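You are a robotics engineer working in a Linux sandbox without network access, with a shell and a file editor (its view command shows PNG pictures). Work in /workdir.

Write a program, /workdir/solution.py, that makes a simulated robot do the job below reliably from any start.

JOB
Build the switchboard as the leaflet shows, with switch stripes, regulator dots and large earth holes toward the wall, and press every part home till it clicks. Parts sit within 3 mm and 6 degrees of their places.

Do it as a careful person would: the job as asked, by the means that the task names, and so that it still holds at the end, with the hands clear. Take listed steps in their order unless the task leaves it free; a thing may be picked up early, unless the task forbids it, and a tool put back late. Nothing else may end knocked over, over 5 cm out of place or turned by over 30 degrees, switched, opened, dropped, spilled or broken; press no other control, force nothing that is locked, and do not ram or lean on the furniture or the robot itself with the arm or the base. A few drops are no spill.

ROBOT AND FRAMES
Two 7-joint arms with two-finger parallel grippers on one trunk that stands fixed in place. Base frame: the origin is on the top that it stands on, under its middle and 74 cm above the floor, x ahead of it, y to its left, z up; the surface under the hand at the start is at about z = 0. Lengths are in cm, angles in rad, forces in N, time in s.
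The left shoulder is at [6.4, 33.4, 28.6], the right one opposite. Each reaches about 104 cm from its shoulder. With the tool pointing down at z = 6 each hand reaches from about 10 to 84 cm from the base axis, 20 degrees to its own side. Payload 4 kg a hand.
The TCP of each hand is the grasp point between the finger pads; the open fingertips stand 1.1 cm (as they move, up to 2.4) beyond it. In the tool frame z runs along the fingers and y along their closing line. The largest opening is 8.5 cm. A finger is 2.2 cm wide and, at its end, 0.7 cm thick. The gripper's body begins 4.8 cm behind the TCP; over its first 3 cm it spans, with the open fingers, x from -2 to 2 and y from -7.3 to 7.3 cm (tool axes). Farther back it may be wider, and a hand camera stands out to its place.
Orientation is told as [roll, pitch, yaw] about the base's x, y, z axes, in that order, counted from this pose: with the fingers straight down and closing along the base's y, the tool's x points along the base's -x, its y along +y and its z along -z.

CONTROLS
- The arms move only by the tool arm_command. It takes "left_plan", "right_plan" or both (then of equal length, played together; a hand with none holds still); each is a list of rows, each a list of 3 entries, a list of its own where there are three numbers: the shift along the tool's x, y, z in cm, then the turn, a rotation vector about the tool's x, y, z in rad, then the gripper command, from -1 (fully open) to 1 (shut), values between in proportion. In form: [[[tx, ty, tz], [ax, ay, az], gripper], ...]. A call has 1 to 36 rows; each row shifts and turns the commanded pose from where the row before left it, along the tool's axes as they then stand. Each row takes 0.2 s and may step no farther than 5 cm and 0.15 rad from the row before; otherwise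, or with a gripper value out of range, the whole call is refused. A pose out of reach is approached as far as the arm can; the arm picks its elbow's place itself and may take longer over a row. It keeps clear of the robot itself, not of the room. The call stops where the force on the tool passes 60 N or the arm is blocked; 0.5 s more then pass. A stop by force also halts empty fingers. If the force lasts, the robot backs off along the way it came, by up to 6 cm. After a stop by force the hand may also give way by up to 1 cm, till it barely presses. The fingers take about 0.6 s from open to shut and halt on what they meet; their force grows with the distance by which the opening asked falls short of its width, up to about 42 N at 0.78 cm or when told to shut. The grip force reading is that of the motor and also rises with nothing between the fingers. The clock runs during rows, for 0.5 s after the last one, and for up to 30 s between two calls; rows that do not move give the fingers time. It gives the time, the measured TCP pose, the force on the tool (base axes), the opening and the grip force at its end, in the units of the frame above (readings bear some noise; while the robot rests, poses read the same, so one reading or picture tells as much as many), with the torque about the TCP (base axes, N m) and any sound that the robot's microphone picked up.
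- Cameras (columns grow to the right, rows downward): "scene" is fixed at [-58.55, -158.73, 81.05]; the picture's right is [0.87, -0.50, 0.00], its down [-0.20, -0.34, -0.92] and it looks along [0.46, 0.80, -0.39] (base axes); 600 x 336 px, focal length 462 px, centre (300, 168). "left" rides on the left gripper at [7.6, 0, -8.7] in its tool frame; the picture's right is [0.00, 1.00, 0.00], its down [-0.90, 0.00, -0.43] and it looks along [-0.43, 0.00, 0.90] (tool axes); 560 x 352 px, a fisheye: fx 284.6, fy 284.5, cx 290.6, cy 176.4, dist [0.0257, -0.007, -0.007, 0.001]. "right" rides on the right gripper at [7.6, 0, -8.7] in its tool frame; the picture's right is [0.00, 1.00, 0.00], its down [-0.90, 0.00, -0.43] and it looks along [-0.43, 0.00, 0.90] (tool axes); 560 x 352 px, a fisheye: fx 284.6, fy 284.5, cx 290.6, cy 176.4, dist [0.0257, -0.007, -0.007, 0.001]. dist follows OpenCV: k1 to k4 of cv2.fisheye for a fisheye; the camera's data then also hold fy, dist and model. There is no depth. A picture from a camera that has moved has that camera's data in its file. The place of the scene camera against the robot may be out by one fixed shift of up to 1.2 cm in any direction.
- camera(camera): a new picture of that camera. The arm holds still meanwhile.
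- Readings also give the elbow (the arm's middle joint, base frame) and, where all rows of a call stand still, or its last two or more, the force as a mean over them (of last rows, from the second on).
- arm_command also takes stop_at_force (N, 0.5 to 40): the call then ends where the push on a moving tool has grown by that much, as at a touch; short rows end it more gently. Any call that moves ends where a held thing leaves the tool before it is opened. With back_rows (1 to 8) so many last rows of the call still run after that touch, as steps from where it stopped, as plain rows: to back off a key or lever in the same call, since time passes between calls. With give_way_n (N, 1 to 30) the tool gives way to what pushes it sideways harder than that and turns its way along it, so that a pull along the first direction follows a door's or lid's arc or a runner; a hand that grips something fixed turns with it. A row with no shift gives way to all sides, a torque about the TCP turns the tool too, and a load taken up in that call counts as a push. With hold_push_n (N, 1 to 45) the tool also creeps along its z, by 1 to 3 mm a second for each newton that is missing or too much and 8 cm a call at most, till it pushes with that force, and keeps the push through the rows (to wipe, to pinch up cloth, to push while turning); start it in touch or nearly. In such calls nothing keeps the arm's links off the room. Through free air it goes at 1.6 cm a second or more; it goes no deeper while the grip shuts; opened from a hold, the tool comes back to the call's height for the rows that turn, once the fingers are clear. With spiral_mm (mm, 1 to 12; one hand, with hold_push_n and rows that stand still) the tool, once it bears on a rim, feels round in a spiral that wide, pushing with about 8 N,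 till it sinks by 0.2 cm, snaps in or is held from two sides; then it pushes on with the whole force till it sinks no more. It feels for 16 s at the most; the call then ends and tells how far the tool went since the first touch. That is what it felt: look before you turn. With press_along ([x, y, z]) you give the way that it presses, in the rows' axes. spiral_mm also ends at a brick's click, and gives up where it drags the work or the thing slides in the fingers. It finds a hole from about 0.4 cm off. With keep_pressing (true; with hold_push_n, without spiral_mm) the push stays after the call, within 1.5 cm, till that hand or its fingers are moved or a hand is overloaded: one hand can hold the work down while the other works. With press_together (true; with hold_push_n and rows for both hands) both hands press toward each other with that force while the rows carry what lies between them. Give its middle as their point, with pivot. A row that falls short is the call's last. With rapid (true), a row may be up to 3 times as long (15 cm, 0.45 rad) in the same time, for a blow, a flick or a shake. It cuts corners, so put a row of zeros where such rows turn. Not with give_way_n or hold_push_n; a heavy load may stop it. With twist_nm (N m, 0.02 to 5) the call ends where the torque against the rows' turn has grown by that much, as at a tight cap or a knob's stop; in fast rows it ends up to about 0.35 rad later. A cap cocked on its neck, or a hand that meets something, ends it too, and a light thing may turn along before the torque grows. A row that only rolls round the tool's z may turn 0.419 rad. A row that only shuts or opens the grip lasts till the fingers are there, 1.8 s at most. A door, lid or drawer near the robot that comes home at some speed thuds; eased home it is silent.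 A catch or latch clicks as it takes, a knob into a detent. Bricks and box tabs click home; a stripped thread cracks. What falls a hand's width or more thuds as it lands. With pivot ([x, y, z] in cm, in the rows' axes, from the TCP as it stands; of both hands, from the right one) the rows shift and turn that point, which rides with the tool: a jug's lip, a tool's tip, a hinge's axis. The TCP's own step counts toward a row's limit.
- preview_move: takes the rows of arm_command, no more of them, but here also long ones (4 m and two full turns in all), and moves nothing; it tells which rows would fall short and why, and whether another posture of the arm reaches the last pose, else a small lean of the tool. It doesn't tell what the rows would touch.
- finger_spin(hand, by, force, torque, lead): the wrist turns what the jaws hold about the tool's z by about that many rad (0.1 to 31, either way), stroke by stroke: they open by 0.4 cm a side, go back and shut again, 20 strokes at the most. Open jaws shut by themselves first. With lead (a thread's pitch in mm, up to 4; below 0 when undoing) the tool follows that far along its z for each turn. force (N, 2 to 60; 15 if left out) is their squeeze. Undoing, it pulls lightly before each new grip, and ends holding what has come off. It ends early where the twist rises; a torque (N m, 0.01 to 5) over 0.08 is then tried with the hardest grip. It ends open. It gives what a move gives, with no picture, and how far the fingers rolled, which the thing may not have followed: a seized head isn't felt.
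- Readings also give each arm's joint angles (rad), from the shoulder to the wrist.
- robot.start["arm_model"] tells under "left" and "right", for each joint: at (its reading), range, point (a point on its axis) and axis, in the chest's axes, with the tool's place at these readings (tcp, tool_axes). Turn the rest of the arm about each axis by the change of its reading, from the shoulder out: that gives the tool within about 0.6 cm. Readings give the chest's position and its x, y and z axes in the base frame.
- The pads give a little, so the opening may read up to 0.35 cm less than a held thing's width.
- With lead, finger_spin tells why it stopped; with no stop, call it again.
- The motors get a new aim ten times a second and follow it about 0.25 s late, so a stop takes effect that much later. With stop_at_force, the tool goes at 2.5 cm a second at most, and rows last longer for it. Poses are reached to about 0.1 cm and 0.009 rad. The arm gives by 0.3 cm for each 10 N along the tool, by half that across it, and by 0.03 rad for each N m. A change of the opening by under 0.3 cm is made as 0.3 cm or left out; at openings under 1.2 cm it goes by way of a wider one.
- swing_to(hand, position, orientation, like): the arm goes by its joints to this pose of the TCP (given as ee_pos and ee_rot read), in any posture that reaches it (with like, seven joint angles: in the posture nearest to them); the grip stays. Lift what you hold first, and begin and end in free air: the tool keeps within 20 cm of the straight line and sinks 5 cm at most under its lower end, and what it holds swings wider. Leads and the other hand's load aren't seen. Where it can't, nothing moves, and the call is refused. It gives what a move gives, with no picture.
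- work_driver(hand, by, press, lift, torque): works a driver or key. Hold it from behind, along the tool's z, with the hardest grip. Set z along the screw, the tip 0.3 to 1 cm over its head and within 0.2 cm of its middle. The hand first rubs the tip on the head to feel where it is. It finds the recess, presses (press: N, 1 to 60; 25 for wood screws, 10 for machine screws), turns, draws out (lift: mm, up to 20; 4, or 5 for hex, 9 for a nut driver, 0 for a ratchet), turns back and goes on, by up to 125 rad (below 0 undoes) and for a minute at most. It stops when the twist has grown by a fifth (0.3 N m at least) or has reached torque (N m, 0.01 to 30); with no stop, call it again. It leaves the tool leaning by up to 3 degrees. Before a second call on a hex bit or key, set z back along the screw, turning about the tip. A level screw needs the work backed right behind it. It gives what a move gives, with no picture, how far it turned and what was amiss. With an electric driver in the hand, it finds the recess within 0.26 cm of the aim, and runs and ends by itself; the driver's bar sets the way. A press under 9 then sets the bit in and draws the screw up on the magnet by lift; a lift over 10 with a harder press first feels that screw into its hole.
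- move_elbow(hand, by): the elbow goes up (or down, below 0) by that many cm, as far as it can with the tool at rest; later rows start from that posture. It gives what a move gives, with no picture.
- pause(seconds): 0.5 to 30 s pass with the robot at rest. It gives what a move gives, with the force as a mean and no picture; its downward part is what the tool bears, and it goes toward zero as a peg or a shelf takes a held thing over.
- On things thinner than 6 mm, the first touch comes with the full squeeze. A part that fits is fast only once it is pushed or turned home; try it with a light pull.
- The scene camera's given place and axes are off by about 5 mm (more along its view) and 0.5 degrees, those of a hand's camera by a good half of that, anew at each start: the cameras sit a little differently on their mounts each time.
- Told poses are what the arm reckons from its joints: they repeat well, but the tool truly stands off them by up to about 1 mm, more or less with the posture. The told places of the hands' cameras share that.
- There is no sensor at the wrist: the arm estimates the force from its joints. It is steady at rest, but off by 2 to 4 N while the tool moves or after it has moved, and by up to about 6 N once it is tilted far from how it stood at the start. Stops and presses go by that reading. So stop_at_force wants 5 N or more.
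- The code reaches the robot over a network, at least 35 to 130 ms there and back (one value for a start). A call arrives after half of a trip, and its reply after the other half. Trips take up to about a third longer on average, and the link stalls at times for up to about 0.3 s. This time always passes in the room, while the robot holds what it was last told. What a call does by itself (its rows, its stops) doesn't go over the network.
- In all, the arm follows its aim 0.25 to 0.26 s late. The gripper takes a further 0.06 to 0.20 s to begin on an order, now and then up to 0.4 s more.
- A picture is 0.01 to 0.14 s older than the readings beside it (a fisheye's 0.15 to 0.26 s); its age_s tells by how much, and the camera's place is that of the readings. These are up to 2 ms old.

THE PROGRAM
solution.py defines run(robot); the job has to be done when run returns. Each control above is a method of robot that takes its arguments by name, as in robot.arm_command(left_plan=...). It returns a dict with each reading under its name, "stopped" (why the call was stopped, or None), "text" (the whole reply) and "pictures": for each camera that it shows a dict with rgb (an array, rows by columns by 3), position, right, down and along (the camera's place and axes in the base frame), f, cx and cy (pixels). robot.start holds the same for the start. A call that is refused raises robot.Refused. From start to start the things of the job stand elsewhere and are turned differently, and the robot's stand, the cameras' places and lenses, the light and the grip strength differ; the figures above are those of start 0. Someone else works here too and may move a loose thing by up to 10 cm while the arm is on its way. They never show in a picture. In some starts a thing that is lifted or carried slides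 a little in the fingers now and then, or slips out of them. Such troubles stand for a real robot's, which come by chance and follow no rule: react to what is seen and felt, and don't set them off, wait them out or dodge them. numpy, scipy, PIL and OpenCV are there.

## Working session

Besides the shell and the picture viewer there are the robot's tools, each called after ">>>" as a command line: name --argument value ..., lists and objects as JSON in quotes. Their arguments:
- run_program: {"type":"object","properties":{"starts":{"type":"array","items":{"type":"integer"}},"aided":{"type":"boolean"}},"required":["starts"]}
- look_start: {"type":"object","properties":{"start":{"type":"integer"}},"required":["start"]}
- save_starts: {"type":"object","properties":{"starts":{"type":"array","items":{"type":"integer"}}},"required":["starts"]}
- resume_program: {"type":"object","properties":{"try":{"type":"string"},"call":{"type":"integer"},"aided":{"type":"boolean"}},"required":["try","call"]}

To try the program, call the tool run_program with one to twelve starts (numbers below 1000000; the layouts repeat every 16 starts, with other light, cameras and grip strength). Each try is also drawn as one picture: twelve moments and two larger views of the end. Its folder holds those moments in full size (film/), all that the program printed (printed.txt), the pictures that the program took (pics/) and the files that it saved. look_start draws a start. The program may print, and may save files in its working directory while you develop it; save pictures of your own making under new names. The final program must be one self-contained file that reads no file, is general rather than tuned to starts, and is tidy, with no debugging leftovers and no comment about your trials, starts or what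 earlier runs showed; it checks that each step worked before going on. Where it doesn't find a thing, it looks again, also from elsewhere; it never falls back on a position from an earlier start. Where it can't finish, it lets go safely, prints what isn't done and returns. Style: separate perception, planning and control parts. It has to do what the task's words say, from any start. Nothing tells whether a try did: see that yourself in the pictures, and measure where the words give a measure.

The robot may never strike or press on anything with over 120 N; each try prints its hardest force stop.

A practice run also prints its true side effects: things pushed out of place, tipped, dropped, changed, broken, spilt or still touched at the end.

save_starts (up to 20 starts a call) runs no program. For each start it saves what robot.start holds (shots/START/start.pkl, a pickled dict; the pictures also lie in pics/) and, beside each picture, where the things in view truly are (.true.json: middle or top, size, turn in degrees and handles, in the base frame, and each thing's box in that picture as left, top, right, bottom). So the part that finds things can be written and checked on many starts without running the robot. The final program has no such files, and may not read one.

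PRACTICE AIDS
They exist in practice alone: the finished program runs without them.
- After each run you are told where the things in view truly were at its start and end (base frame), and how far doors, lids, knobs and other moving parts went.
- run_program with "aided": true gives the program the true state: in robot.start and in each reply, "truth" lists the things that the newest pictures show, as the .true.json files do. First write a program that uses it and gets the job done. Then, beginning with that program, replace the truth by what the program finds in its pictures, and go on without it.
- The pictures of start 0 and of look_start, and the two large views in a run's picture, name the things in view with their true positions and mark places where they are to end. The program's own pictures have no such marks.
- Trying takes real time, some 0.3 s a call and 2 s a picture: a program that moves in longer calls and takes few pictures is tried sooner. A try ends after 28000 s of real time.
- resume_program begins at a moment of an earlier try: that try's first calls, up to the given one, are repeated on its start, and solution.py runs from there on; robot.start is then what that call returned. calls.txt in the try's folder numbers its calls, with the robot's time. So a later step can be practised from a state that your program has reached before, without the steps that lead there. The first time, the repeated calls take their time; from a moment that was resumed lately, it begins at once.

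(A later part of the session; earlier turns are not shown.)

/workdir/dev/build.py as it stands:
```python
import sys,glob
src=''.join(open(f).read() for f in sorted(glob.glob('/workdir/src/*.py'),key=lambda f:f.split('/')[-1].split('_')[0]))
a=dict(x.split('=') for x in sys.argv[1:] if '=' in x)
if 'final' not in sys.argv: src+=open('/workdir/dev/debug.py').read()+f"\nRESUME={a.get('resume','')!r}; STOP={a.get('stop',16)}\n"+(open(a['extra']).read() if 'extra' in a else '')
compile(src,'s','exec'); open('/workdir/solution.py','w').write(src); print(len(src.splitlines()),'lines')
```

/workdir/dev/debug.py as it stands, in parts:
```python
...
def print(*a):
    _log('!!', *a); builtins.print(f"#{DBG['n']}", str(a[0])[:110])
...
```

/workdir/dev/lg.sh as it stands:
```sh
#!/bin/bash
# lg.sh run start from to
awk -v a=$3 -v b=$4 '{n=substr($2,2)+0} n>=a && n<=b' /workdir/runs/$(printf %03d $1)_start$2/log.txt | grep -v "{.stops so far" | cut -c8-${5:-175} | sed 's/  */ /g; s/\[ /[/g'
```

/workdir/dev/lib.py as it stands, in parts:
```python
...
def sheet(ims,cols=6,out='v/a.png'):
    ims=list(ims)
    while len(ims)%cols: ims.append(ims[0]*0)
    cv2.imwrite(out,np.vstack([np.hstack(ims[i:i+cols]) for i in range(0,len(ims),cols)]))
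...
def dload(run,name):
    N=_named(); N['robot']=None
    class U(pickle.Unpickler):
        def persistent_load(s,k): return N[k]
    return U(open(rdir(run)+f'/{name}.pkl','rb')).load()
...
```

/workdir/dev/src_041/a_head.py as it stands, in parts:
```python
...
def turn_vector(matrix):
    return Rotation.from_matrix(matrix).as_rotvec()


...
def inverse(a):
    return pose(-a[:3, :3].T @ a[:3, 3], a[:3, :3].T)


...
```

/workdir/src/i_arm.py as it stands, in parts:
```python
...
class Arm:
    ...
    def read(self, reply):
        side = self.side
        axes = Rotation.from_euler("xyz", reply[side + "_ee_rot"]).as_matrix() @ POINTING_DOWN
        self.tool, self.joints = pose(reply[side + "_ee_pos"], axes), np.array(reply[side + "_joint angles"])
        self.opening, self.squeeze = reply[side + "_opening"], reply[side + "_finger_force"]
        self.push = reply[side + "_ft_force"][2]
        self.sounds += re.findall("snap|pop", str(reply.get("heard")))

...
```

>>> run_program --starts '[48,100,101,102,103,106,79,94,88,42,56,52]'

```text
start 48: the program ran to its end; ended at 2275 s after 1285 calls; force stops 0; side effects: none; picture: runs/043_start48/film.png
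truly, at the start (base frame, cm): white switch module middle [24.9, 14.3, 1.1], turned -51.0 degrees; white switch module middle [0.3, -8.8, 1.1], turned -97.0 degrees; white switch module middle [17.9, 4.2, 1.1], turned 98.0 degrees; grey blank module middle [10.5, 11.1, 1.1], turned -9.0 degrees; white switch module middle [34.6, 18.6, 1.1], turned -150.0 degrees; white switch module middle [12.1, -8.9, 1.1], turned 168.0 degrees; regulator module middle [22.3, -61.7, 2.0], turned -71.0 degrees; outlet module middle [16.6, -42.6, 1.5], turned 133.0 degrees; red switch module middle [36.7, 29.9, 1.1], turned 78.0 degrees; indicator module middle [49.3, 23.9, 1.1], turned -10.0 degrees; grey blank module middle [12.8, -19.8, 1.1], turned 64.0 degrees; red switch module middle [11.1, 24.9, 1.1], turned 143.0 degrees; outlet module middle [14.8, -57.0, 1.5], turned 33.0 degrees; regulator grip middle [32.1, 3.6, 0.8], turned 74.0 degrees; orange lens middle [15.7, 32.3, 0.7], turned 74.0 degrees; switchboard cover middle [37.0, -49.5, 2.0], turned -89.0 degrees
truly, at the end (base frame, cm): white switch module middle [33.8, -16.1, 4.9], turned -90.0 degrees; white switch module middle [33.8, -18.4, 4.9], turned -90.0 degrees; white switch module middle [33.8, -9.2, 4.9], turned -90.0 degrees; grey blank module middle [33.8, -13.8, 4.7], turned -90.0 degrees; white switch module middle [33.8, -6.9, 4.9], turned -90.0 degrees; white switch module middle [33.8, -11.5, 4.9], turned -90.0 degrees; regulator module middle [33.8, -21.9, 5.2], turned -90.0 degrees; outlet module middle [26.3, -8.1, 4.7], turned -90.0 degrees; red switch module middle [26.3, -18.4, 4.9], turned -90.0 degrees; grey blank module middle [26.3, -16.1, 4.7], turned -90.0 degrees; outlet module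 middle [26.3, -21.9, 4.7], turned -90.0 degrees; regulator grip middle [33.8, -21.9, 6.9], turned 69.0 degrees; switchboard cover middle [30.0, -15.0, 5.6], turned -90.0 degrees
#104 Trying again, since the white switch slipped out of the fingers.
#145 Trying again, since the white switch slipped out of the fingers.
#266 Trying again, since the fingers did not get the white switch.
#280 Trying again, since the white switch slipped out of the fingers.
#311 Trying again, since the white switch slipped out of the fingers.
#499 Trying again, since the white switch met something on its way down.
#524 Trying again, since the white switch slipped out of the fingers.
#555 Trying again, since the white switch slipped out of the fingers.
#596 Trying again, since the white switch slipped out of the fingers.
#776 Trying again, since the outlet slipped out of the fingers.
#806 Trying again, since the outlet slipped out of the fingers.
#1056 Trying again, since the outlet slipped out of the fingers.
#1111 Trying again, since the outlet slipped out of the fingers.
#1275 The switchboard is built.

start 100: the program ran to its end; ended at 1379 s after 838 calls; force stops 0; side effects: none; picture: runs/043_start100/film.png
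truly, at the start (base frame, cm): white switch module middle [38.3, 38.5, 1.1], turned 118.0 degrees; white switch module middle [65.2, 54.2, 1.1], turned -149.0 degrees; white switch module middle [71.1, 46.5, 1.1], turned -59.0 degrees; grey blank module middle [58.7, 43.5, 1.1], turned -32.0 degrees; white switch module middle [79.4, 30.4, 1.1], turned -36.0 degrees; white switch module middle [30.0, 48.7, 1.1], turned -87.0 degrees; regulator module middle [12.1, 8.9, 2.0], turned -104.0 degrees; outlet module middle [0.1, 15.4, 1.5], turned 116.0 degrees; red switch module middle [33.8, 32.8, 1.1], turned 113.0 degrees; indicator module middle [67.5, 64.1, 1.1], turned -20.0 degrees; grey blank module middle [83.1, 40.0, 1.1], turned -31.0 degrees; red switch module middle [72.0, 28.2, 1.1], turned 57.0 degrees; outlet module middle [25.9, 14.1, 1.5], turned -83.0 degrees; regulator grip middle [57.4, 50.3, 0.8], turned 163.0 degrees; orange lens middle [62.8, 36.6, 0.7], turned 16.0 degrees; switchboard cover middle [32.2, 0.8, 2.0], turned -138.0 degrees
truly, at the end (base frame, cm): white switch module middle [47.8, 21.3, 4.9], turned -135.0 degrees; white switch module middle [46.2, 19.6, 4.9], turned -135.0 degrees; white switch module middle [51.1, 24.5, 4.9], turned -135.0 degrees; grey blank module middle [49.5, 22.9, 4.7], turned 45.0 degrees; white switch module middle [52.7, 26.1, 4.9], turned -135.0 degrees; white switch module middle [54.3, 27.8, 5.0], turned -135.0 degrees; regulator module middle [43.7, 17.2, 5.2], turned -135.0 degrees; outlet module middle [38.4, 22.5, 4.7], turned -135.0 degrees; red switch module middle [40.9, 24.9, 4.9], turned -135.0 degrees; indicator module middle [44.2, 28.2, 5.0], turned -135.0 degrees; grey blank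 module middle [42.5, 26.6, 4.7], turned -135.0 degrees; red switch module middle [45.8, 29.8, 4.9], turned -135.0 degrees; outlet module middle [48.2, 32.3, 4.7], turned -135.0 degrees; regulator grip middle [43.7, 17.2, 6.9], turned 148.0 degrees; orange lens middle [44.2, 28.2, 6.8], turned 19.0 degrees; switchboard cover middle [46.0, 24.7, 5.6], turned -135.0 degrees
#144 Trying again, since the white switch slipped out of the fingers.
#837 The switchboard is built.

start 101: the program ran to its end; ended at 1490 s after 879 calls; force stops 0; side effects: none; picture: runs/043_start101/film.png
truly, at the start (base frame, cm): white switch module middle [46.2, 51.2, 1.1], turned 72.0 degrees; white switch module middle [57.2, 40.9, 1.1], turned -11.0 degrees; white switch module middle [75.0, 45.2, 1.1], turned 159.0 degrees; grey blank module middle [66.9, 65.5, 1.1], turned 104.0 degrees; white switch module middle [65.2, 31.4, 1.1], turned 80.0 degrees; white switch module middle [64.4, 55.4, 1.1], turned 153.0 degrees; regulator module middle [36.3, 41.0, 2.0], turned 154.0 degrees; outlet module middle [24.8, 34.5, 1.5], turned 154.0 degrees; red switch module middle [62.1, 46.2, 1.1], turned -51.0 degrees; indicator module middle [89.7, 42.9, 1.1], turned -9.0 degrees; grey blank module middle [83.9, 37.3, 1.1], turned 140.0 degrees; red switch module middle [87.2, 25.3, 1.1], turned 167.0 degrees; outlet module middle [-0.1, 14.7, 1.5], turned 118.0 degrees; regulator grip middle [56.1, 50.5, 0.8], turned 170.0 degrees; orange lens middle [64.4, 39.7, 0.7], turned -42.0 degrees; switchboard cover middle [22.1, 5.0, 2.0], turned -127.0 degrees
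truly, at the end (base frame, cm): white switch module middle [54.3, 27.7, 4.9], turned -135.0 degrees; white switch module middle [52.7, 26.1, 4.9], turned -135.0 degrees; white switch module middle [47.8, 21.2, 4.9], turned -135.0 degrees; grey blank module middle [49.5, 22.9, 4.7], turned 45.0 degrees; white switch module middle [51.1, 24.5, 4.9], turned -135.0 degrees; white switch module middle [46.2, 19.6, 4.9], turned -135.0 degrees; regulator module middle [43.7, 17.2, 5.2], turned -135.0 degrees; outlet module middle [48.2, 32.3, 4.7], turned -135.0 degrees; red switch module middle [45.8, 29.8, 4.9], turned -135.0 degrees; indicator module middle [44.2, 28.2, 5.0], turned -136.0 degrees; grey blank module middle [42.5, 26.5, 4.7], turned 45.0 degrees; red switch module middle [40.9, 24.9, 4.9], turned -135.0 degrees; outlet module middle [38.4, 22.5, 4.7], turned -135.0 degrees; regulator grip middle [43.7, 17.2, 6.9], turned 141.0 degrees; orange lens middle [44.2, 28.2, 6.8], turned -56.0 degrees; switchboard cover middle [46.0, 24.7, 5.6], turned -135.0 degrees
#84 Trying again, since the white switch slipped out of the fingers.
#310 Trying again, since the white switch slipped out of the fingers.
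#325 Trying again, since the white switch slipped out of the fingers.
#686 Trying again, since no hand could take a red switch.
#876 The switchboard is built.

start 102: the program ran to its end; ended at 1996 s after 1112 calls; force stops 0; side effects: none; picture: runs/043_start102/film.png
truly, at the start (base frame, cm): white switch module middle [64.7, 38.7, 1.1], turned 35.0 degrees; white switch module middle [54.6, 42.5, 1.1], turned 60.0 degrees; white switch module middle [71.9, 44.9, 1.1], turned 137.0 degrees; grey blank module middle [58.5, 49.2, 1.1], turned -177.0 degrees; white switch module middle [65.6, 58.7, 1.1], turned -118.0 degrees; white switch module middle [42.1, 45.2, 1.1], turned 87.0 degrees; regulator module middle [19.7, 36.7, 2.0], turned 46.0 degrees; outlet module middle [13.5, 17.4, 1.5], turned 123.0 degrees; red switch module middle [75.9, 37.6, 1.1], turned -149.0 degrees; indicator module middle [30.9, 31.2, 1.1], turned -48.0 degrees; grey blank module middle [49.7, 61.8, 1.1], turned -8.0 degrees; red switch module middle [57.6, 17.9, 1.1], turned -64.0 degrees; outlet module middle [8.5, 10.1, 1.5], turned -151.0 degrees; regulator grip middle [69.6, 52.9, 0.8], turned -52.0 degrees; orange lens middle [52.6, 55.8, 0.7], turned 87.0 degrees; switchboard cover middle [29.7, 3.1, 2.0], turned -148.0 degrees
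truly, at the end (base frame, cm): white switch module middle [51.1, 24.5, 4.9], turned -135.0 degrees; white switch module middle [54.3, 27.7, 4.9], turned -135.0 degrees; white switch module middle [47.8, 21.3, 4.9], turned -135.0 degrees; grey blank module middle [49.5, 22.9, 4.7], turned 45.0 degrees; white switch module middle [46.2, 19.6, 4.9], turned -135.0 degrees; white switch module middle [52.7, 26.1, 4.9], turned -135.0 degrees; regulator module middle [43.7, 17.2, 5.2], turned -135.0 degrees; outlet module middle [38.4, 22.5, 4.7], turned -135.0 degrees; red switch module middle [45.8, 29.8, 4.9], turned -135.0 degrees; indicator module middle [44.2, 28.2, 5.0], turned -135.0 degrees; grey blank module middle [42.5, 26.5, 4.7], turned 45.0 degrees; red switch module middle [40.9, 24.9, 4.9], turned -135.0 degrees; outlet module middle [48.2, 32.3, 4.7], turned -135.0 degrees; regulator grip middle [43.7, 17.2, 6.9], turned -31.0 degrees; orange lens middle [44.2, 28.2, 6.8], turned 65.0 degrees; switchboard cover middle [46.3, 25.0, 6.0], turned -135.0 degrees
#83 Trying again, since the white switch slipped out of the fingers.
#324 Trying again, since the white switch slipped out of the fingers.
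#428 Trying again, since the white switch slipped out of the fingers.
#550 Trying again, since the outlet slipped out of the fingers.
#976 Trying again, since the cover slipped out of the fingers.
#1003 Trying again, since no hand could take a cover.
#1016 Trying again, since no hand could take a cover.
#1029 Trying again, since no hand could take a cover.
#1042 Trying again, since no hand could take a cover.
#1055 Trying again, since no hand could take a cover.
#1068 Trying again, since no hand could take a cover.
#1081 Trying again, since no hand could take a cover.
#1094 Trying again, since no hand could take a cover.
#1107 Stopped, since no hand could take a cover.
#1109 Not fitted: cover

start 103: the program ran to its end; ended at 1316 s after 784 calls; force stops 0; side effects: none; picture: runs/043_start103/film.png
truly, at the start (base frame, cm): white switch module middle [6.7, -22.6, 1.1], turned -82.0 degrees; white switch module middle [27.8, -31.6, 1.1], turned -44.0 degrees; white switch module middle [28.7, 3.9, 1.1], turned -53.0 degrees; grey blank module middle [36.8, 7.0, 1.1], turned -133.0 degrees; white switch module middle [12.0, 6.7, 1.1], turned 77.0 degrees; white switch module middle [25.2, 15.2, 1.1], turned -145.0 degrees; regulator module middle [43.1, -39.1, 2.0], turned 133.0 degrees; outlet module middle [54.3, -52.1, 1.5], turned -105.0 degrees; red switch module middle [26.4, -4.5, 1.1], turned -150.0 degrees; indicator module middle [15.4, -22.5, 1.1], turned 131.0 degrees; grey blank module middle [51.1, -9.2, 1.1], turned 58.0 degrees; red switch module middle [19.4, -12.5, 1.1], turned -38.0 degrees; outlet module middle [49.0, -45.4, 1.5], turned -159.0 degrees; regulator grip middle [10.5, -9.6, 0.8], turned 54.0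 degrees; orange lens middle [7.1, 12.4, 0.7], turned 133.0 degrees; switchboard cover middle [61.6, -35.1, 2.0], turned -63.0 degrees
truly, at the end (base frame, cm): white switch module middle [42.3, -15.9, 4.9], turned -45.0 degrees; white switch module middle [39.1, -12.6, 4.9], turned -45.0 degrees; white switch module middle [35.9, -9.3, 4.9], turned -45.0 degrees; grey blank module middle [37.1, -21.1, 4.7], turned -45.0 degrees; white switch module middle [44.0, -17.5, 4.9], turned -45.0 degrees; white switch module middle [37.5, -10.9, 4.9], turned -45.0 degrees; regulator module middle [46.4, -19.9, 5.2], turned -45.0 degrees; outlet module middle [41.1, -25.2, 4.7], turned -45.0 degrees; red switch module middle [33.8, -17.9, 4.9], turned -45.0 degrees; indicator module middle [35.5, -19.5, 5.0], turned 135.0 degrees; grey blank module middle [40.8, -14.2, 4.7], turned -45.0 degrees; red switch module middle [38.7, -22.7, 4.9], turned -45.0 degrees; outlet module middle [31.4, -15.5, 4.7], turned -45.0 degrees; regulator grip middle [46.4, -19.9, 6.9], turned 33.0 degrees; orange lens middle [35.5, -19.5, 6.8], turned 29.0 degrees; switchboard cover middle [38.9, -17.7, 5.6], turned -45.0 degrees
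#621 Trying again, since the red switch slipped out of the fingers.
#781 The switchboard is built.

start 106: the program ran to its end; ended at 1431 s after 809 calls; force stops 0; side effects: none; picture: runs/043_start106/film.png
truly, at the start (base frame, cm): white switch module middle [48.2, -26.3, 1.1], turned -45.0 degrees; white switch module middle [26.2, -55.1, 1.1], turned 28.0 degrees; white switch module middle [52.5, -32.2, 1.1], turned 125.0 degrees; grey blank module middle [71.3, -63.0, 1.1], turned -128.0 degrees; white switch module middle [68.8, -52.3, 1.1], turned -172.0 degrees; white switch module middle [63.1, -57.7, 1.1], turned -129.0 degrees; regulator module middle [42.0, -22.4, 2.0], turned -51.0 degrees; outlet module middle [12.9, -43.0, 1.5], turned -54.0 degrees; red switch module middle [49.5, -67.9, 1.1], turned 109.0 degrees; indicator module middle [61.6, -32.7, 1.1], turned -168.0 degrees; grey blank module middle [44.5, -57.4, 1.1], turned -49.0 degrees; red switch module middle [55.0, -73.7, 1.1], turned 78.0 degrees; outlet module middle [28.9, 5.1, 1.5], turned 136.0 degrees; regulator grip middle [53.6, -55.7, 0.8], turned -36.0 degrees; orange lens middle [37.9, -54.6, 0.7], turned 22.0 degrees; switchboard cover middle [15.2, -20.1, 2.0], turned 133.0 degrees
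truly, at the end (base frame, cm): white switch module middle [31.6, -44.0, 4.9], turned 135.0 degrees; white switch module middle [28.4, -40.7, 4.9], turned 135.0 degrees; white switch module middle [33.2, -45.6, 4.9], turned 135.0 degrees; grey blank module middle [33.7, -35.4, 4.7], turned -45.0 degrees; white switch module middle [26.7, -39.1, 4.9], turned 135.0 degrees; white switch module middle [34.9, -47.2, 4.9], turned 135.0 degrees; regulator module middle [24.3, -36.7, 5.2], turned 135.0 degrees; outlet module middle [29.6, -31.4, 4.7], turned 135.0 degrees; red switch module middle [36.9, -38.7, 5.0], turned 135.0 degrees; indicator module middle [35.3, -37.0, 5.0], turned -45.0 degrees; grey blank module middle [30.0, -42.3, 4.7], turned 135.0 degrees; red switch module middle [32.0, -33.8, 4.9], turned 135.0 degrees; outlet module middle [39.4, -41.1, 4.7], turned 135.0 degrees; regulator grip middle [24.3, -36.7, 6.9], turned 34.0 degrees; orange lens middle [35.3, -37.0, 6.8], turned 0.0 degrees; switchboard cover middle [31.8, -38.9, 5.6], turned -45.0 degrees
#293 Trying again, since the white switch met something on its way down.
#806 The switchboard is built.

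start 79: the program ran to its end; ended at 1381 s after 806 calls; force stops 0; side effects: none; picture: runs/043_start79/film.png
truly, at the start (base frame, cm): white switch module middle [20.5, 14.6, 1.1], turned -125.0 degrees; white switch module middle [19.0, -33.4, 1.1], turned 154.0 degrees; white switch module middle [32.1, 8.4, 1.1], turned -145.0 degrees; grey blank module middle [12.4, -11.6, 1.1], turned 76.0 degrees; white switch module middle [24.4, -5.4, 1.1], turned 137.0 degrees; white switch module middle [37.1, 0.6, 1.1], turned 137.0 degrees; regulator module middle [70.9, -65.2, 2.0], turned -17.0 degrees; outlet module middle [26.9, -45.8, 1.5], turned -28.0 degrees; red switch module middle [35.8, -34.4, 1.1], turned 60.0 degrees; indicator module middle [40.3, 19.2, 1.1], turned 37.0 degrees; grey blank module middle [29.7, -11.8, 1.1], turned -127.0 degrees; red switch module middle [14.9, -22.4, 1.1], turned -135.0 degrees; outlet module middle [47.2, -54.4, 1.5], turned -90.0 degrees; regulator grip middle [22.0, -13.9, 0.8], turned -179.0 degrees; orange lens middle [26.1, -30.3, 0.7], turned 41.0 degrees; switchboard cover middle [69.2, -41.0, 2.0], turned -59.0 degrees
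truly, at the end (base frame, cm): white switch module middle [51.1, -24.5, 4.9], turned -45.0 degrees; white switch module middle [43.0, -16.4, 4.9], turned -45.0 degrees; white switch module middle [49.5, -22.9, 4.9], turned -45.0 degrees; grey blank module middle [44.2, -28.2, 4.7], turned 135.0 degrees; white switch module middle [46.2, -19.6, 4.9], turned -45.0 degrees; white switch module middle [44.6, -18.0, 4.9], turned -45.0 degrees; regulator module middle [53.5, -27.0, 5.2], turned -45.0 degrees; outlet module middle [48.2, -32.3, 4.7], turned -45.0 degrees; red switch module middle [40.9, -24.9, 4.9], turned -45.0 degrees; indicator module middle [42.5, -26.6, 5.0], turned -45.0 degrees; grey blank module middle [47.8, -21.3, 4.7], turned -45.0 degrees; red switch module middle [45.8, -29.8, 4.9], turned -45.0 degrees; outlet module middle [38.4, -22.5, 4.7], turned -45.0 degrees; regulator grip middle [53.5, -27.0, 6.9], turned 169.0 degrees; orange lens middle [42.5, -26.6, 6.8], turned 110.0 degrees; switchboard cover middle [46.0, -24.7, 5.6], turned -45.0 degrees
#391 Trying again, since the regulator slipped out of the fingers.
#805 The switchboard is built.

start 94: the program ran to its end; ended at 1322 s after 813 calls; force stops 0; side effects: none; picture: runs/043_start94/film.png
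truly, at the start (base frame, cm): white switch module middle [31.2, 19.1, 1.1], turned -87.0 degrees; white switch module middle [23.7, -39.7, 1.1], turned -77.0 degrees; white switch module middle [29.2, -4.6, 1.1], turned -128.0 degrees; grey blank module middle [23.8, 7.3, 1.1], turned 84.0 degrees; white switch module middle [20.9, -16.7, 1.1], turned -86.0 degrees; white switch module middle [11.2, 3.1, 1.1], turned -83.0 degrees; regulator module middle [51.2, -59.7, 2.0], turned 50.0 degrees; outlet module middle [57.7, -13.1, 1.5], turned -129.0 degrees; red switch module middle [32.0, 4.0, 1.1], turned 49.0 degrees; indicator module middle [35.5, -37.0, 1.1], turned 110.0 degrees; grey blank module middle [17.4, 15.0, 1.1], turned 94.0 degrees; red switch module middle [20.3, -4.8, 1.1], turned -36.0 degrees; outlet module middle [52.6, -69.1, 1.5], turned 12.0 degrees; regulator grip middle [7.9, -17.3, 0.8], turned 23.0 degrees; orange lens middle [36.6, -8.4, 0.7], turned 151.0 degrees; switchboard cover middle [73.3, -47.8, 2.0], turned -30.0 degrees
truly, at the end (base frame, cm): white switch module middle [49.5, -22.9, 4.9], turned -45.0 degrees; white switch module middle [46.2, -19.7, 4.9], turned -45.0 degrees; white switch module middle [43.0, -16.4, 4.9], turned -45.0 degrees; grey blank module middle [47.8, -21.3, 4.7], turned -46.0 degrees; white switch module middle [44.6, -18.0, 4.9], turned -45.0 degrees; white switch module middle [51.1, -24.5, 4.9], turned -45.0 degrees; regulator module middle [53.5, -27.0, 5.2], turned -45.0 degrees; outlet module middle [38.4, -22.5, 4.7], turned -45.0 degrees; red switch module middle [40.9, -24.9, 4.9], turned -45.0 degrees; indicator module middle [42.5, -26.6, 5.0], turned 135.0 degrees; grey blank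 module middle [44.2, -28.2, 4.7], turned -45.0 degrees; red switch module middle [45.8, -29.8, 4.9], turned -45.0 degrees; outlet module middle [48.2, -32.3, 4.7], turned -45.0 degrees; regulator grip middle [53.5, -27.0, 6.9], turned -3.0 degrees; orange lens middle [42.5, -26.6, 6.8], turned 142.0 degrees; switchboard cover middle [46.0, -24.7, 5.6], turned 135.0 degrees
#229 Trying again, since the blank slipped out of the fingers.
#810 The switchboard is built.

start 88: the program ran to its end; ended at 1429 s after 852 calls; force stops 0; side effects: none; picture: runs/043_start88/film.png
truly, at the start (base frame, cm): white switch module middle [32.4, 36.4, 1.1], turned -32.0 degrees; white switch module middle [39.2, 42.7, 1.1], turned 22.0 degrees; white switch module middle [54.6, 32.8, 1.1], turned 52.0 degrees; grey blank module middle [52.1, 48.8, 1.1], turned -40.0 degrees; white switch module middle [45.7, 38.1, 1.1], turned -7.0 degrees; white switch module middle [66.5, 20.6, 1.1], turned -75.0 degrees; regulator module middle [8.8, 6.6, 2.0], turned -29.0 degrees; outlet module middle [25.9, 24.1, 1.5], turned -121.0 degrees; red switch module middle [71.8, 48.1, 1.1], turned 18.0 degrees; indicator module middle [74.0, 35.5, 1.1], turned -141.0 degrees; grey blank module middle [55.2, 43.8, 1.1], turned 177.0 degrees; red switch module middle [52.0, 11.8, 1.1], turned 1.0 degrees; outlet module middle [12.1, 20.8, 1.5], turned 179.0 degrees; regulator grip middle [60.9, 26.1, 0.8], turned 101.0 degrees; orange lens middle [71.0, 31.3, 0.7], turned 160.0 degrees; switchboard cover middle [17.6, -5.6, 2.0], turned -134.0 degrees
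truly, at the end (base frame, cm): white switch module middle [39.1, 12.5, 4.9], turned -135.0 degrees; white switch module middle [45.6, 19.1, 4.9], turned -135.0 degrees; white switch module middle [40.8, 14.2, 4.9], turned -135.0 degrees; grey blank module middle [35.5, 19.5, 4.7], turned -135.0 degrees; white switch module middle [44.0, 17.4, 4.9], turned -135.0 degrees; white switch module middle [47.3, 20.7, 4.9], turned -135.0 degrees; regulator module middle [36.7, 10.1, 5.2], turned -135.0 degrees; outlet module middle [41.1, 25.2, 4.7], turned -135.0 degrees; red switch module middle [38.7, 22.7, 4.9], turned -135.0 degrees; indicator module middle [37.1, 21.1, 5.0], turned -135.0 degrees; grey blank module middle [42.4, 15.8, 4.7], turned 45.0 degrees; red switch module middle [33.8, 17.9, 4.9], turned -135.0 degrees; outlet module middle [31.4, 15.4, 4.7], turned -135.0 degrees; regulator grip middle [36.7, 10.1, 6.9], turned 57.0 degrees; orange lens middle [37.1, 21.1, 6.8], turned 93.0 degrees; switchboard cover middle [38.9, 17.7, 5.6], turned -135.0 degrees
#130 Trying again, since the fingers did not get the white switch.
#851 The switchboard is built.

start 42: the program ran to its end; ended at 1955 s after 1159 calls; force stops 0; side effects: none; picture: runs/043_start42/film.png
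truly, at the start (base frame, cm): white switch module middle [48.2, -26.3, 1.1], turned -45.0 degrees; white switch module middle [26.2, -55.1, 1.1], turned 28.0 degrees; white switch module middle [52.5, -32.2, 1.1], turned 125.0 degrees; grey blank module middle [71.3, -63.0, 1.1], turned -128.0 degrees; white switch module middle [68.8, -52.3, 1.1], turned -172.0 degrees; white switch module middle [63.1, -57.7, 1.1], turned -129.0 degrees; regulator module middle [42.0, -22.4, 2.0], turned -51.0 degrees; outlet module middle [12.9, -43.0, 1.5], turned -54.0 degrees; red switch module middle [49.5, -67.9, 1.1], turned 109.0 degrees; indicator module middle [61.6, -32.7, 1.1], turned -168.0 degrees; grey blank module middle [44.5, -57.4, 1.1], turned -49.0 degrees; red switch module middle [55.0, -73.7, 1.1], turned 78.0 degrees; outlet module middle [28.9, 5.1, 1.5], turned 136.0 degrees; regulator grip middle [53.6, -55.7, 0.8], turned -36.0 degrees; orange lens middle [37.9, -54.6, 0.7], turned 22.0 degrees; switchboard cover middle [15.2, -20.1, 2.0], turned 133.0 degrees
truly, at the end (base frame, cm): white switch module middle [31.6, -44.0, 4.9], turned 135.0 degrees; white switch module middle [28.4, -40.7, 4.9], turned 135.0 degrees; white switch module middle [33.2, -45.6, 4.9], turned 135.0 degrees; grey blank module middle [33.7, -35.4, 4.7], turned 135.0 degrees; white switch module middle [26.7, -39.1, 4.9], turned 135.0 degrees; white switch module middle [34.9, -47.2, 4.9], turned 135.0 degrees; regulator module middle [24.3, -36.7, 5.2], turned 135.0 degrees; outlet module middle [29.6, -31.4, 4.7], turned 135.0 degrees; red switch module middle [36.9, -38.7, 4.9], turned 135.0 degrees; indicator module middle [35.3, -37.0, 5.0], turned 135.0 degrees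; grey blank module middle [30.0, -42.3, 4.7], turned 135.0 degrees; red switch module middle [32.1, -33.8, 4.9], turned 135.0 degrees; outlet module middle [39.4, -41.1, 4.7], turned 135.0 degrees; regulator grip middle [24.3, -36.7, 6.9], turned -63.0 degrees; orange lens middle [35.3, -37.0, 6.8], turned 21.0 degrees; switchboard cover middle [31.8, -38.9, 5.6], turned -45.0 degrees
#75 Trying again, since the white switch slipped out of the fingers.
#183 Trying again, since the white switch met something on its way down.
#236 Trying again, since the white switch slipped out of the fingers.
#365 Trying again, since the blank met something on its way down.
#460 Trying again, since the white switch met something on its way down.
#818 Trying again, since the blank slipped out of the fingers.
#944 Trying again, since the outlet slipped out of the fingers.
#1155 The switchboard is built.

start 56: the program ran to its end; ended at 1632 s after 939 calls; force stops 0; side effects: none; picture: runs/043_start56/film.png
truly, at the start (base frame, cm): white switch module middle [32.4, 36.4, 1.1], turned -32.0 degrees; white switch module middle [39.2, 42.7, 1.1], turned 22.0 degrees; white switch module middle [54.6, 32.8, 1.1], turned 52.0 degrees; grey blank module middle [52.1, 48.8, 1.1], turned -40.0 degrees; white switch module middle [45.7, 38.1, 1.1], turned -7.0 degrees; white switch module middle [66.5, 20.6, 1.1], turned -75.0 degrees; regulator module middle [8.8, 6.6, 2.0], turned -29.0 degrees; outlet module middle [25.9, 24.1, 1.5], turned -121.0 degrees; red switch module middle [71.8, 48.1, 1.1], turned 18.0 degrees; indicator module middle [74.0, 35.5, 1.1], turned -141.0 degrees; grey blank module middle [55.2, 43.8, 1.1], turned 177.0 degrees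; red switch module middle [52.0, 11.8, 1.1], turned 1.0 degrees; outlet module middle [12.1, 20.8, 1.5], turned 179.0 degrees; regulator grip middle [60.9, 26.1, 0.8], turned 101.0 degrees; orange lens middle [71.0, 31.3, 0.7], turned 160.0 degrees; switchboard cover middle [17.6, -5.6, 2.0], turned -134.0 degrees
truly, at the end (base frame, cm): white switch module middle [44.0, 17.4, 4.9], turned -135.0 degrees; white switch module middle [45.6, 19.1, 4.9], turned -135.0 degrees; white switch module middle [39.1, 12.5, 4.9], turned -135.0 degrees; grey blank module middle [35.5, 19.5, 4.7], turned -135.0 degrees; white switch module middle [40.8, 14.2, 4.9], turned -135.0 degrees; white switch module middle [47.3, 20.7, 4.9], turned -135.0 degrees; regulator module middle [36.7, 10.1, 5.2], turned -135.0 degrees; outlet module middle [31.4, 15.4, 4.7], turned -135.0 degrees; red switch module middle [38.7, 22.7, 4.9], turned -135.0 degrees; indicator module middle [37.1, 21.1, 5.0], turned -135.0 degrees; grey blank module middle [42.4, 15.8, 4.7], turned 45.0 degrees; red switch module middle [33.8, 17.8, 4.9], turned -135.0 degrees; outlet module middle [41.1, 25.2, 4.7], turned -135.0 degrees; regulator grip middle [36.7, 10.1, 6.9], turned 81.0 degrees; orange lens middle [37.1, 21.1, 6.8], turned 150.0 degrees; switchboard cover middle [38.9, 17.7, 5.6], turned -135.0 degrees
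#223 Trying again, since the white switch slipped out of the fingers.
#894 Trying again, since the cover slipped out of the fingers.
#939 The switchboard is built.

start 52: the program ran to its end; ended at 1425 s after 870 calls; force stops 0; side effects: none; picture: runs/043_start52/film.png
truly, at the start (base frame, cm): white switch module middle [38.3, 38.5, 1.1], turned 118.0 degrees; white switch module middle [65.2, 54.2, 1.1], turned -149.0 degrees; white switch module middle [71.1, 46.5, 1.1], turned -59.0 degrees; grey blank module middle [58.7, 43.5, 1.1], turned -32.0 degrees; white switch module middle [79.4, 30.4, 1.1], turned -36.0 degrees; white switch module middle [30.0, 48.7, 1.1], turned -87.0 degrees; regulator module middle [12.1, 8.9, 2.0], turned -104.0 degrees; outlet module middle [0.1, 15.4, 1.5], turned 116.0 degrees; red switch module middle [33.8, 32.8, 1.1], turned 113.0 degrees; indicator module middle [67.5, 64.1, 1.1], turned -20.0 degrees; grey blank module middle [83.1, 40.0, 1.1], turned -31.0 degrees; red switch module middle [72.0, 28.2, 1.1], turned 57.0 degrees; outlet module middle [25.9, 14.1, 1.5], turned -83.0 degrees; regulator grip middle [57.4, 50.3, 0.8], turned 163.0 degrees; orange lens middle [62.8, 36.6, 0.7], turned 16.0 degrees; switchboard cover middle [32.2, 0.8, 2.0], turned -138.0 degrees
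truly, at the end (base frame, cm): white switch module middle [47.8, 21.2, 4.9], turned -135.0 degrees; white switch module middle [46.2, 19.6, 4.9], turned -135.0 degrees; white switch module middle [54.3, 27.7, 4.9], turned -135.0 degrees; grey blank module middle [49.5, 22.9, 4.7], turned -135.0 degrees; white switch module middle [51.1, 24.5, 4.9], turned -135.0 degrees; white switch module middle [52.7, 26.1, 4.9], turned -135.0 degrees; regulator module middle [43.7, 17.2, 5.2], turned -135.0 degrees; outlet module middle [38.4, 22.5, 4.7], turned -135.0 degrees; red switch module middle [40.9, 24.9, 4.9], turned -135.0 degrees; indicator module middle [44.2, 28.2, 5.0], turned -135.0 degrees; grey blank module middle [42.5, 26.5, 4.7], turned -135.0 degrees; red switch module middle [45.8, 29.8, 4.9], turned -135.0 degrees; outlet module middle [48.2, 32.3, 4.7], turned -135.0 degrees; regulator grip middle [43.7, 17.2, 6.9], turned 119.0 degrees; orange lens middle [44.2, 28.2, 6.8], turned 74.0 degrees; switchboard cover middle [46.0, 24.7, 5.6], turned -135.0 degrees
#274 Trying again, since the white switch slipped out of the fingers.
#464 Trying again, since the outlet slipped out of the fingers.
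#667 Trying again, since the red switch slipped out of the fingers.
#868 The switchboard is built.
```

```bash
cd /workdir && python dev/build.py final && sed -i "s#runs/0\[2-9\]\*_start\*#runs/'+(sys.argv[1] if len(sys.argv)>1 else '0[2-9]*')+'_start*#" dev/t_slips.py && python dev/t_slips.py 043; bash dev/lg.sh 43 102 960 1020 200
```

```text
2720 lines
(43, 100) 144 white switch  swing t 0 0 w 4.5 at [-18. -10.  12.] d [1. 8.] 8
(43, 101) 84 white switch  swing t 45 -41 w 4.5 at [-20. -14.  15.] d [ 5. -6.] 8
(43, 101) 310 white switch  swing t -28 58 w 4.5 at [-30. -18.   7.] d [11. -1.] 12
(43, 101) 325 white switch  swing t -28 58 w 4.5 at [-12. -22.  14.] d [1. 1.] 2
(43, 102) 83 white switch  arm_c t -28 58 w 4.5 at [38. 25.  8.] d [-7. -5.] 8
(43, 102) 324 white switch  arm_c t 0 0 w 4.5 at [-33.   5.   9.] d [-4. 11.] 12
(43, 102) 428 white switch  arm_c t -28 58 w 4.5 at [-24.   2.  10.] d [-1. -3.] 3
(43, 102) 550 outlet        arm_c t 0 0 w 4.5 at [29. 22. 11.] d [1. 1.] 2
(43, 102) 976 cover         - t 0 0 w 2.8 at [ 1.  0. 15.] d [-2.  0.] 2
(43, 103) 621 red switch    swing t 20 20 w 4.5 at [-23.   5.  10.] d [-3.  5.] 6
(43, 42) 75 white switch  swing t -28 58 w 4.5 at [-31. -11.   8.] d [ 5. -5.] 7
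(43, 42) 236 white switch  swing t 0 0 w 4.5 at [ -8. -12.  13.] d [-3. -2.] 3
(43, 42) 818 blank         swing t -28 58 w 4.5 at [-39.   6.  13.] d [ 8. -1.] 8
(43, 42) 944 outlet        arm_c t -28 -28 w 4.5 at [10. 17. 10.] d [ 5. -1.] 5
(43, 48) 104 white switch  swing t 0 0 w 4.5 at [-59.  21.  15.] d [-9. -9.] 12
(43, 48) 145 white switch  swing t -28 54 w 2.2 at [-47.  20.  14.] d [ 8. -8.] 11
(43, 48) 280 white switch  arm_c t -10 -10 w 4.5 at [-30.  -6.  10.] d [-4. -2.] 4
(43, 48) 311 white switch  swing t 0 0 w 4.5 at [-18.  10.  13.] d [-15.   0.] 15
(43, 48) 524 white switch  arm_c t 45 -37 w 2.2 at [-57.  18.  10.] d [-4.  4.] 6
(43, 48) 555 white switch  arm_c t -28 58 w 4.5 at [-51.  19.  10.] d [-5.  8.] 10
(43, 48) 596 white switch  swing t 0 0 w 4.5 at [-19.   8.  14.] d [ -2. -19.] 19
(43, 48) 776 outlet        swing t 0 0 w 4.5 at [34. -0. 13.] d [ 4. -9.] 9
(43, 48) 806 outlet        arm_c t 0 0 w 4.5 at [ 51. -10.  11.] d [ 7. -2.] 7
(43, 48) 1056 outlet        arm_c t -35 59 w 4.5 at [38. -9. 10.] d [-0. -0.] 0
(43, 48) 1111 outlet        arm_c t 0 0 w 4.5 at [31. 26. 11.] d [0. 1.] 1
(43, 52) 274 white switch  swing t 0 0 w 3.4 at [-17. -17.  10.] d [-0.  5.] 5
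(43, 52) 464 outlet        arm_c t 0 0 w 4.5 at [22. -6. 11.] d [1. 0.] 1
(43, 52) 667 red switch    arm_c t -28 58 w 4.5 at [  3. -13.  11.] d [1. 1.] 2
(43, 56) 223 white switch  arm_c t 0 0 w 4.5 at [-43. -14.  11.] d [-2. -2.] 3
(43, 56) 894 cover         swing t 0 0 w 2.8 at [27.  3. 12.] d [-1.  1.] 1
(43, 79) 391 regulator     swing t 0 0 w 4.5 at [22. -3. 13.] d [ 2. -5.] 6
(43, 94) 229 blank         swing t -35 51 w 4.5 at [-40.   6.  12.] d [ 1. -4.] 4
#961 ~ arm_command {'heard': 'snap'}
#961 feel 22 ok left [0. 0.03 0.69] push 16.4
#965 seated True 
#965 === seat 15 cover
#970 take l cover at [29.71 3.05 1.92] up 1.00 tilt 0 w 2.8/4.1 cost 7 doubt 0.0 -> seat 0 
#976 load 1.64 0.1
#976 !! Trying again, since the cover slipped out of the fingers.
#978 === seat 15 cover
#982 view l [-8. 0. 28.] 0
#985 view l [-3. 7. 28.] 0
#988 view l [7. 3. 28.] 0
#991 view l [-3. -7. 28.] 0
#991 STRAY cover 4 views at [45.99 24.72 5.2 ]: (array([46.28, 25.03, 5.99]), 'tilt', 3, np.float64(1.62), '')
#991 nudge [46.28 25.03 5.99] None
#994 view l [-3. -7. 29.] 1
#997 view l [-8. -2. 29.] 1
#1000 view l [-3. 7. 29.] 1
#1003 view l [6. 3. 29.] 1
#1003 STRAY cover 4 views at [46.28 25.03 5.99]: (array([46.26, 25. , 5.98]), 'tilt', 3, np.float64(1.69), '')
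#1003 !! Trying again, since no hand could take a cover.
#1004 === seat 15 cover
#1004 nudge [46.26 25. 5.98] None
#1007 view l [6. 3. 29.] 1
#1010 view l [2. 7. 29.] 1
#1013 view l [-7. 3. 29.] 1
#1016 view l [-3. -7. 29.] 1
#1016 STRAY cover 4 views at [46.26 25. 5.98]: (array([46.29, 25.02, 5.98]), 'tilt', 3, np.float64(1.52), '')
#1016 !! Trying again, since no hand could take a cover.
#1017 === seat 15 cover
#1017 nudge [46.29 25.02 5.98] None
#1020 view l [-3. -7. 29.] 1
```

```bash
cd /workdir && cp dev/src_041/i_arm.py dev/src_041/j_job.py src/ && python dev/build.py final && python - <<'EOF'
exec(open('/workdir/dev/lib.py').read())
ims=[]
for n in (982,985,988,991):
    d=dload((43,102),f'p{n:04d}'); im=np.array(d['raw']['rgb'])[...,::-1]; ims.append(cv2.resize(im[:280,110:470].astype(np.uint8),None,fx=1.8,fy=1.8,interpolation=cv2.INTER_CUBIC))
sheet(ims,2)
job=dload((43,102),'t1003'); p=job.scene.cover; rel=inverse(job.scene.board)@p.pose
print(rel[:3,3],np.degrees(turn_vector(rel[:3,:3])), rel[:3,2])
EOF
sed -n '/def fallen_into/,/^    def /p;/def obstacles/,/^    def /p;/def on_board/,/^    def /p;/def lose/,/^    def /p;/def note_strays/,/^    def /p' src/f_scene.py
```

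```text
2715 lines
[-0.37  0.    0.43] [-0.03 -2.53  0.37] [-0.04  0.    1.  ]
    def on_board(self, part):
        return self.fixtures()[0].distance(part.centre * [1, 1, 0] + Z) < 1

    def fallen_into(self, seat):
    def fallen_into(self, seat):
        """A stray part that lies in the mouth of this seat, the right way round, or None."""
        kind, home = seat.kind, seat.pose(self.board)
        for part in [part for part in self.parts if part.stray and part.kind is kind]:
            angle = min(pose_gap(part.pose @ alike, home)[1] for alike in kind.alike())
            offset = part.centre - place(home, kind.shape.centre)
            if np.hypot(*offset[:2]) < 0.35 and offset[2] < kind.sink - kind.least_entry and angle < 0.3:
                return part
        return None

    def spare(self, kind):
    def obstacles(self, without=None, exact=False):
        """Boxes around all known things but one part. Exact ones leave the cover's windows and its rest open."""
        things = [(part.kind.shape, part.pose) for part in self.parts
                  if without is None or part.identity is not without.identity]
        if self.cover_rest is not None and (without is None or without.kind is not COVER):
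            things.append((COVER_REST, self.cover_rest))
        boxes = [self.leaflet, self.wall, *self.fixtures(), *self.seated_boxes(), *self.clutter]
        for shape, at in things:
            boxes += shape.pieces(at) if exact and shape in (FRAME, COVER_REST) else [shape.box(at)]
        return boxes

    def solid(self, points):
    def note_strays(self, pictures, centre):
        """Adds the missing parts that these pictures of one place show, however they lie."""
        while True:
            things = ([(FRAME, self.cover.pose)] if self.cover else []) + [(STAND, self.board), (BOARD, self.board)]
            things += [(seat.kind.shape, seat.pose(self.board)) for seat in self.seated]
            others = [self.leaflet, self.fixtures()[2]] + [part.box for part in self.parts if part is not self.cover]
            views = [self.screened(self.masked(picture, others)) for picture in pictures]
            finds = [(*find, kind) for kind in self.missing()
                     if (find := locate_stray(views, things, self.solid, kind, centre)) and self.bears(kind, find[0])]
            if not finds:
                return
            at, _, kind = max(finds, key=lambda find: find[1])
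            self.parts.append(Part(kind, at, {kind: 0.0}, stray=True))

    def recheck_stray(self, part, picture):
    def lose(self, part):
        self.parts.remove(part)
        self.note_loss(part.centre)

    def miss(self, part):
```

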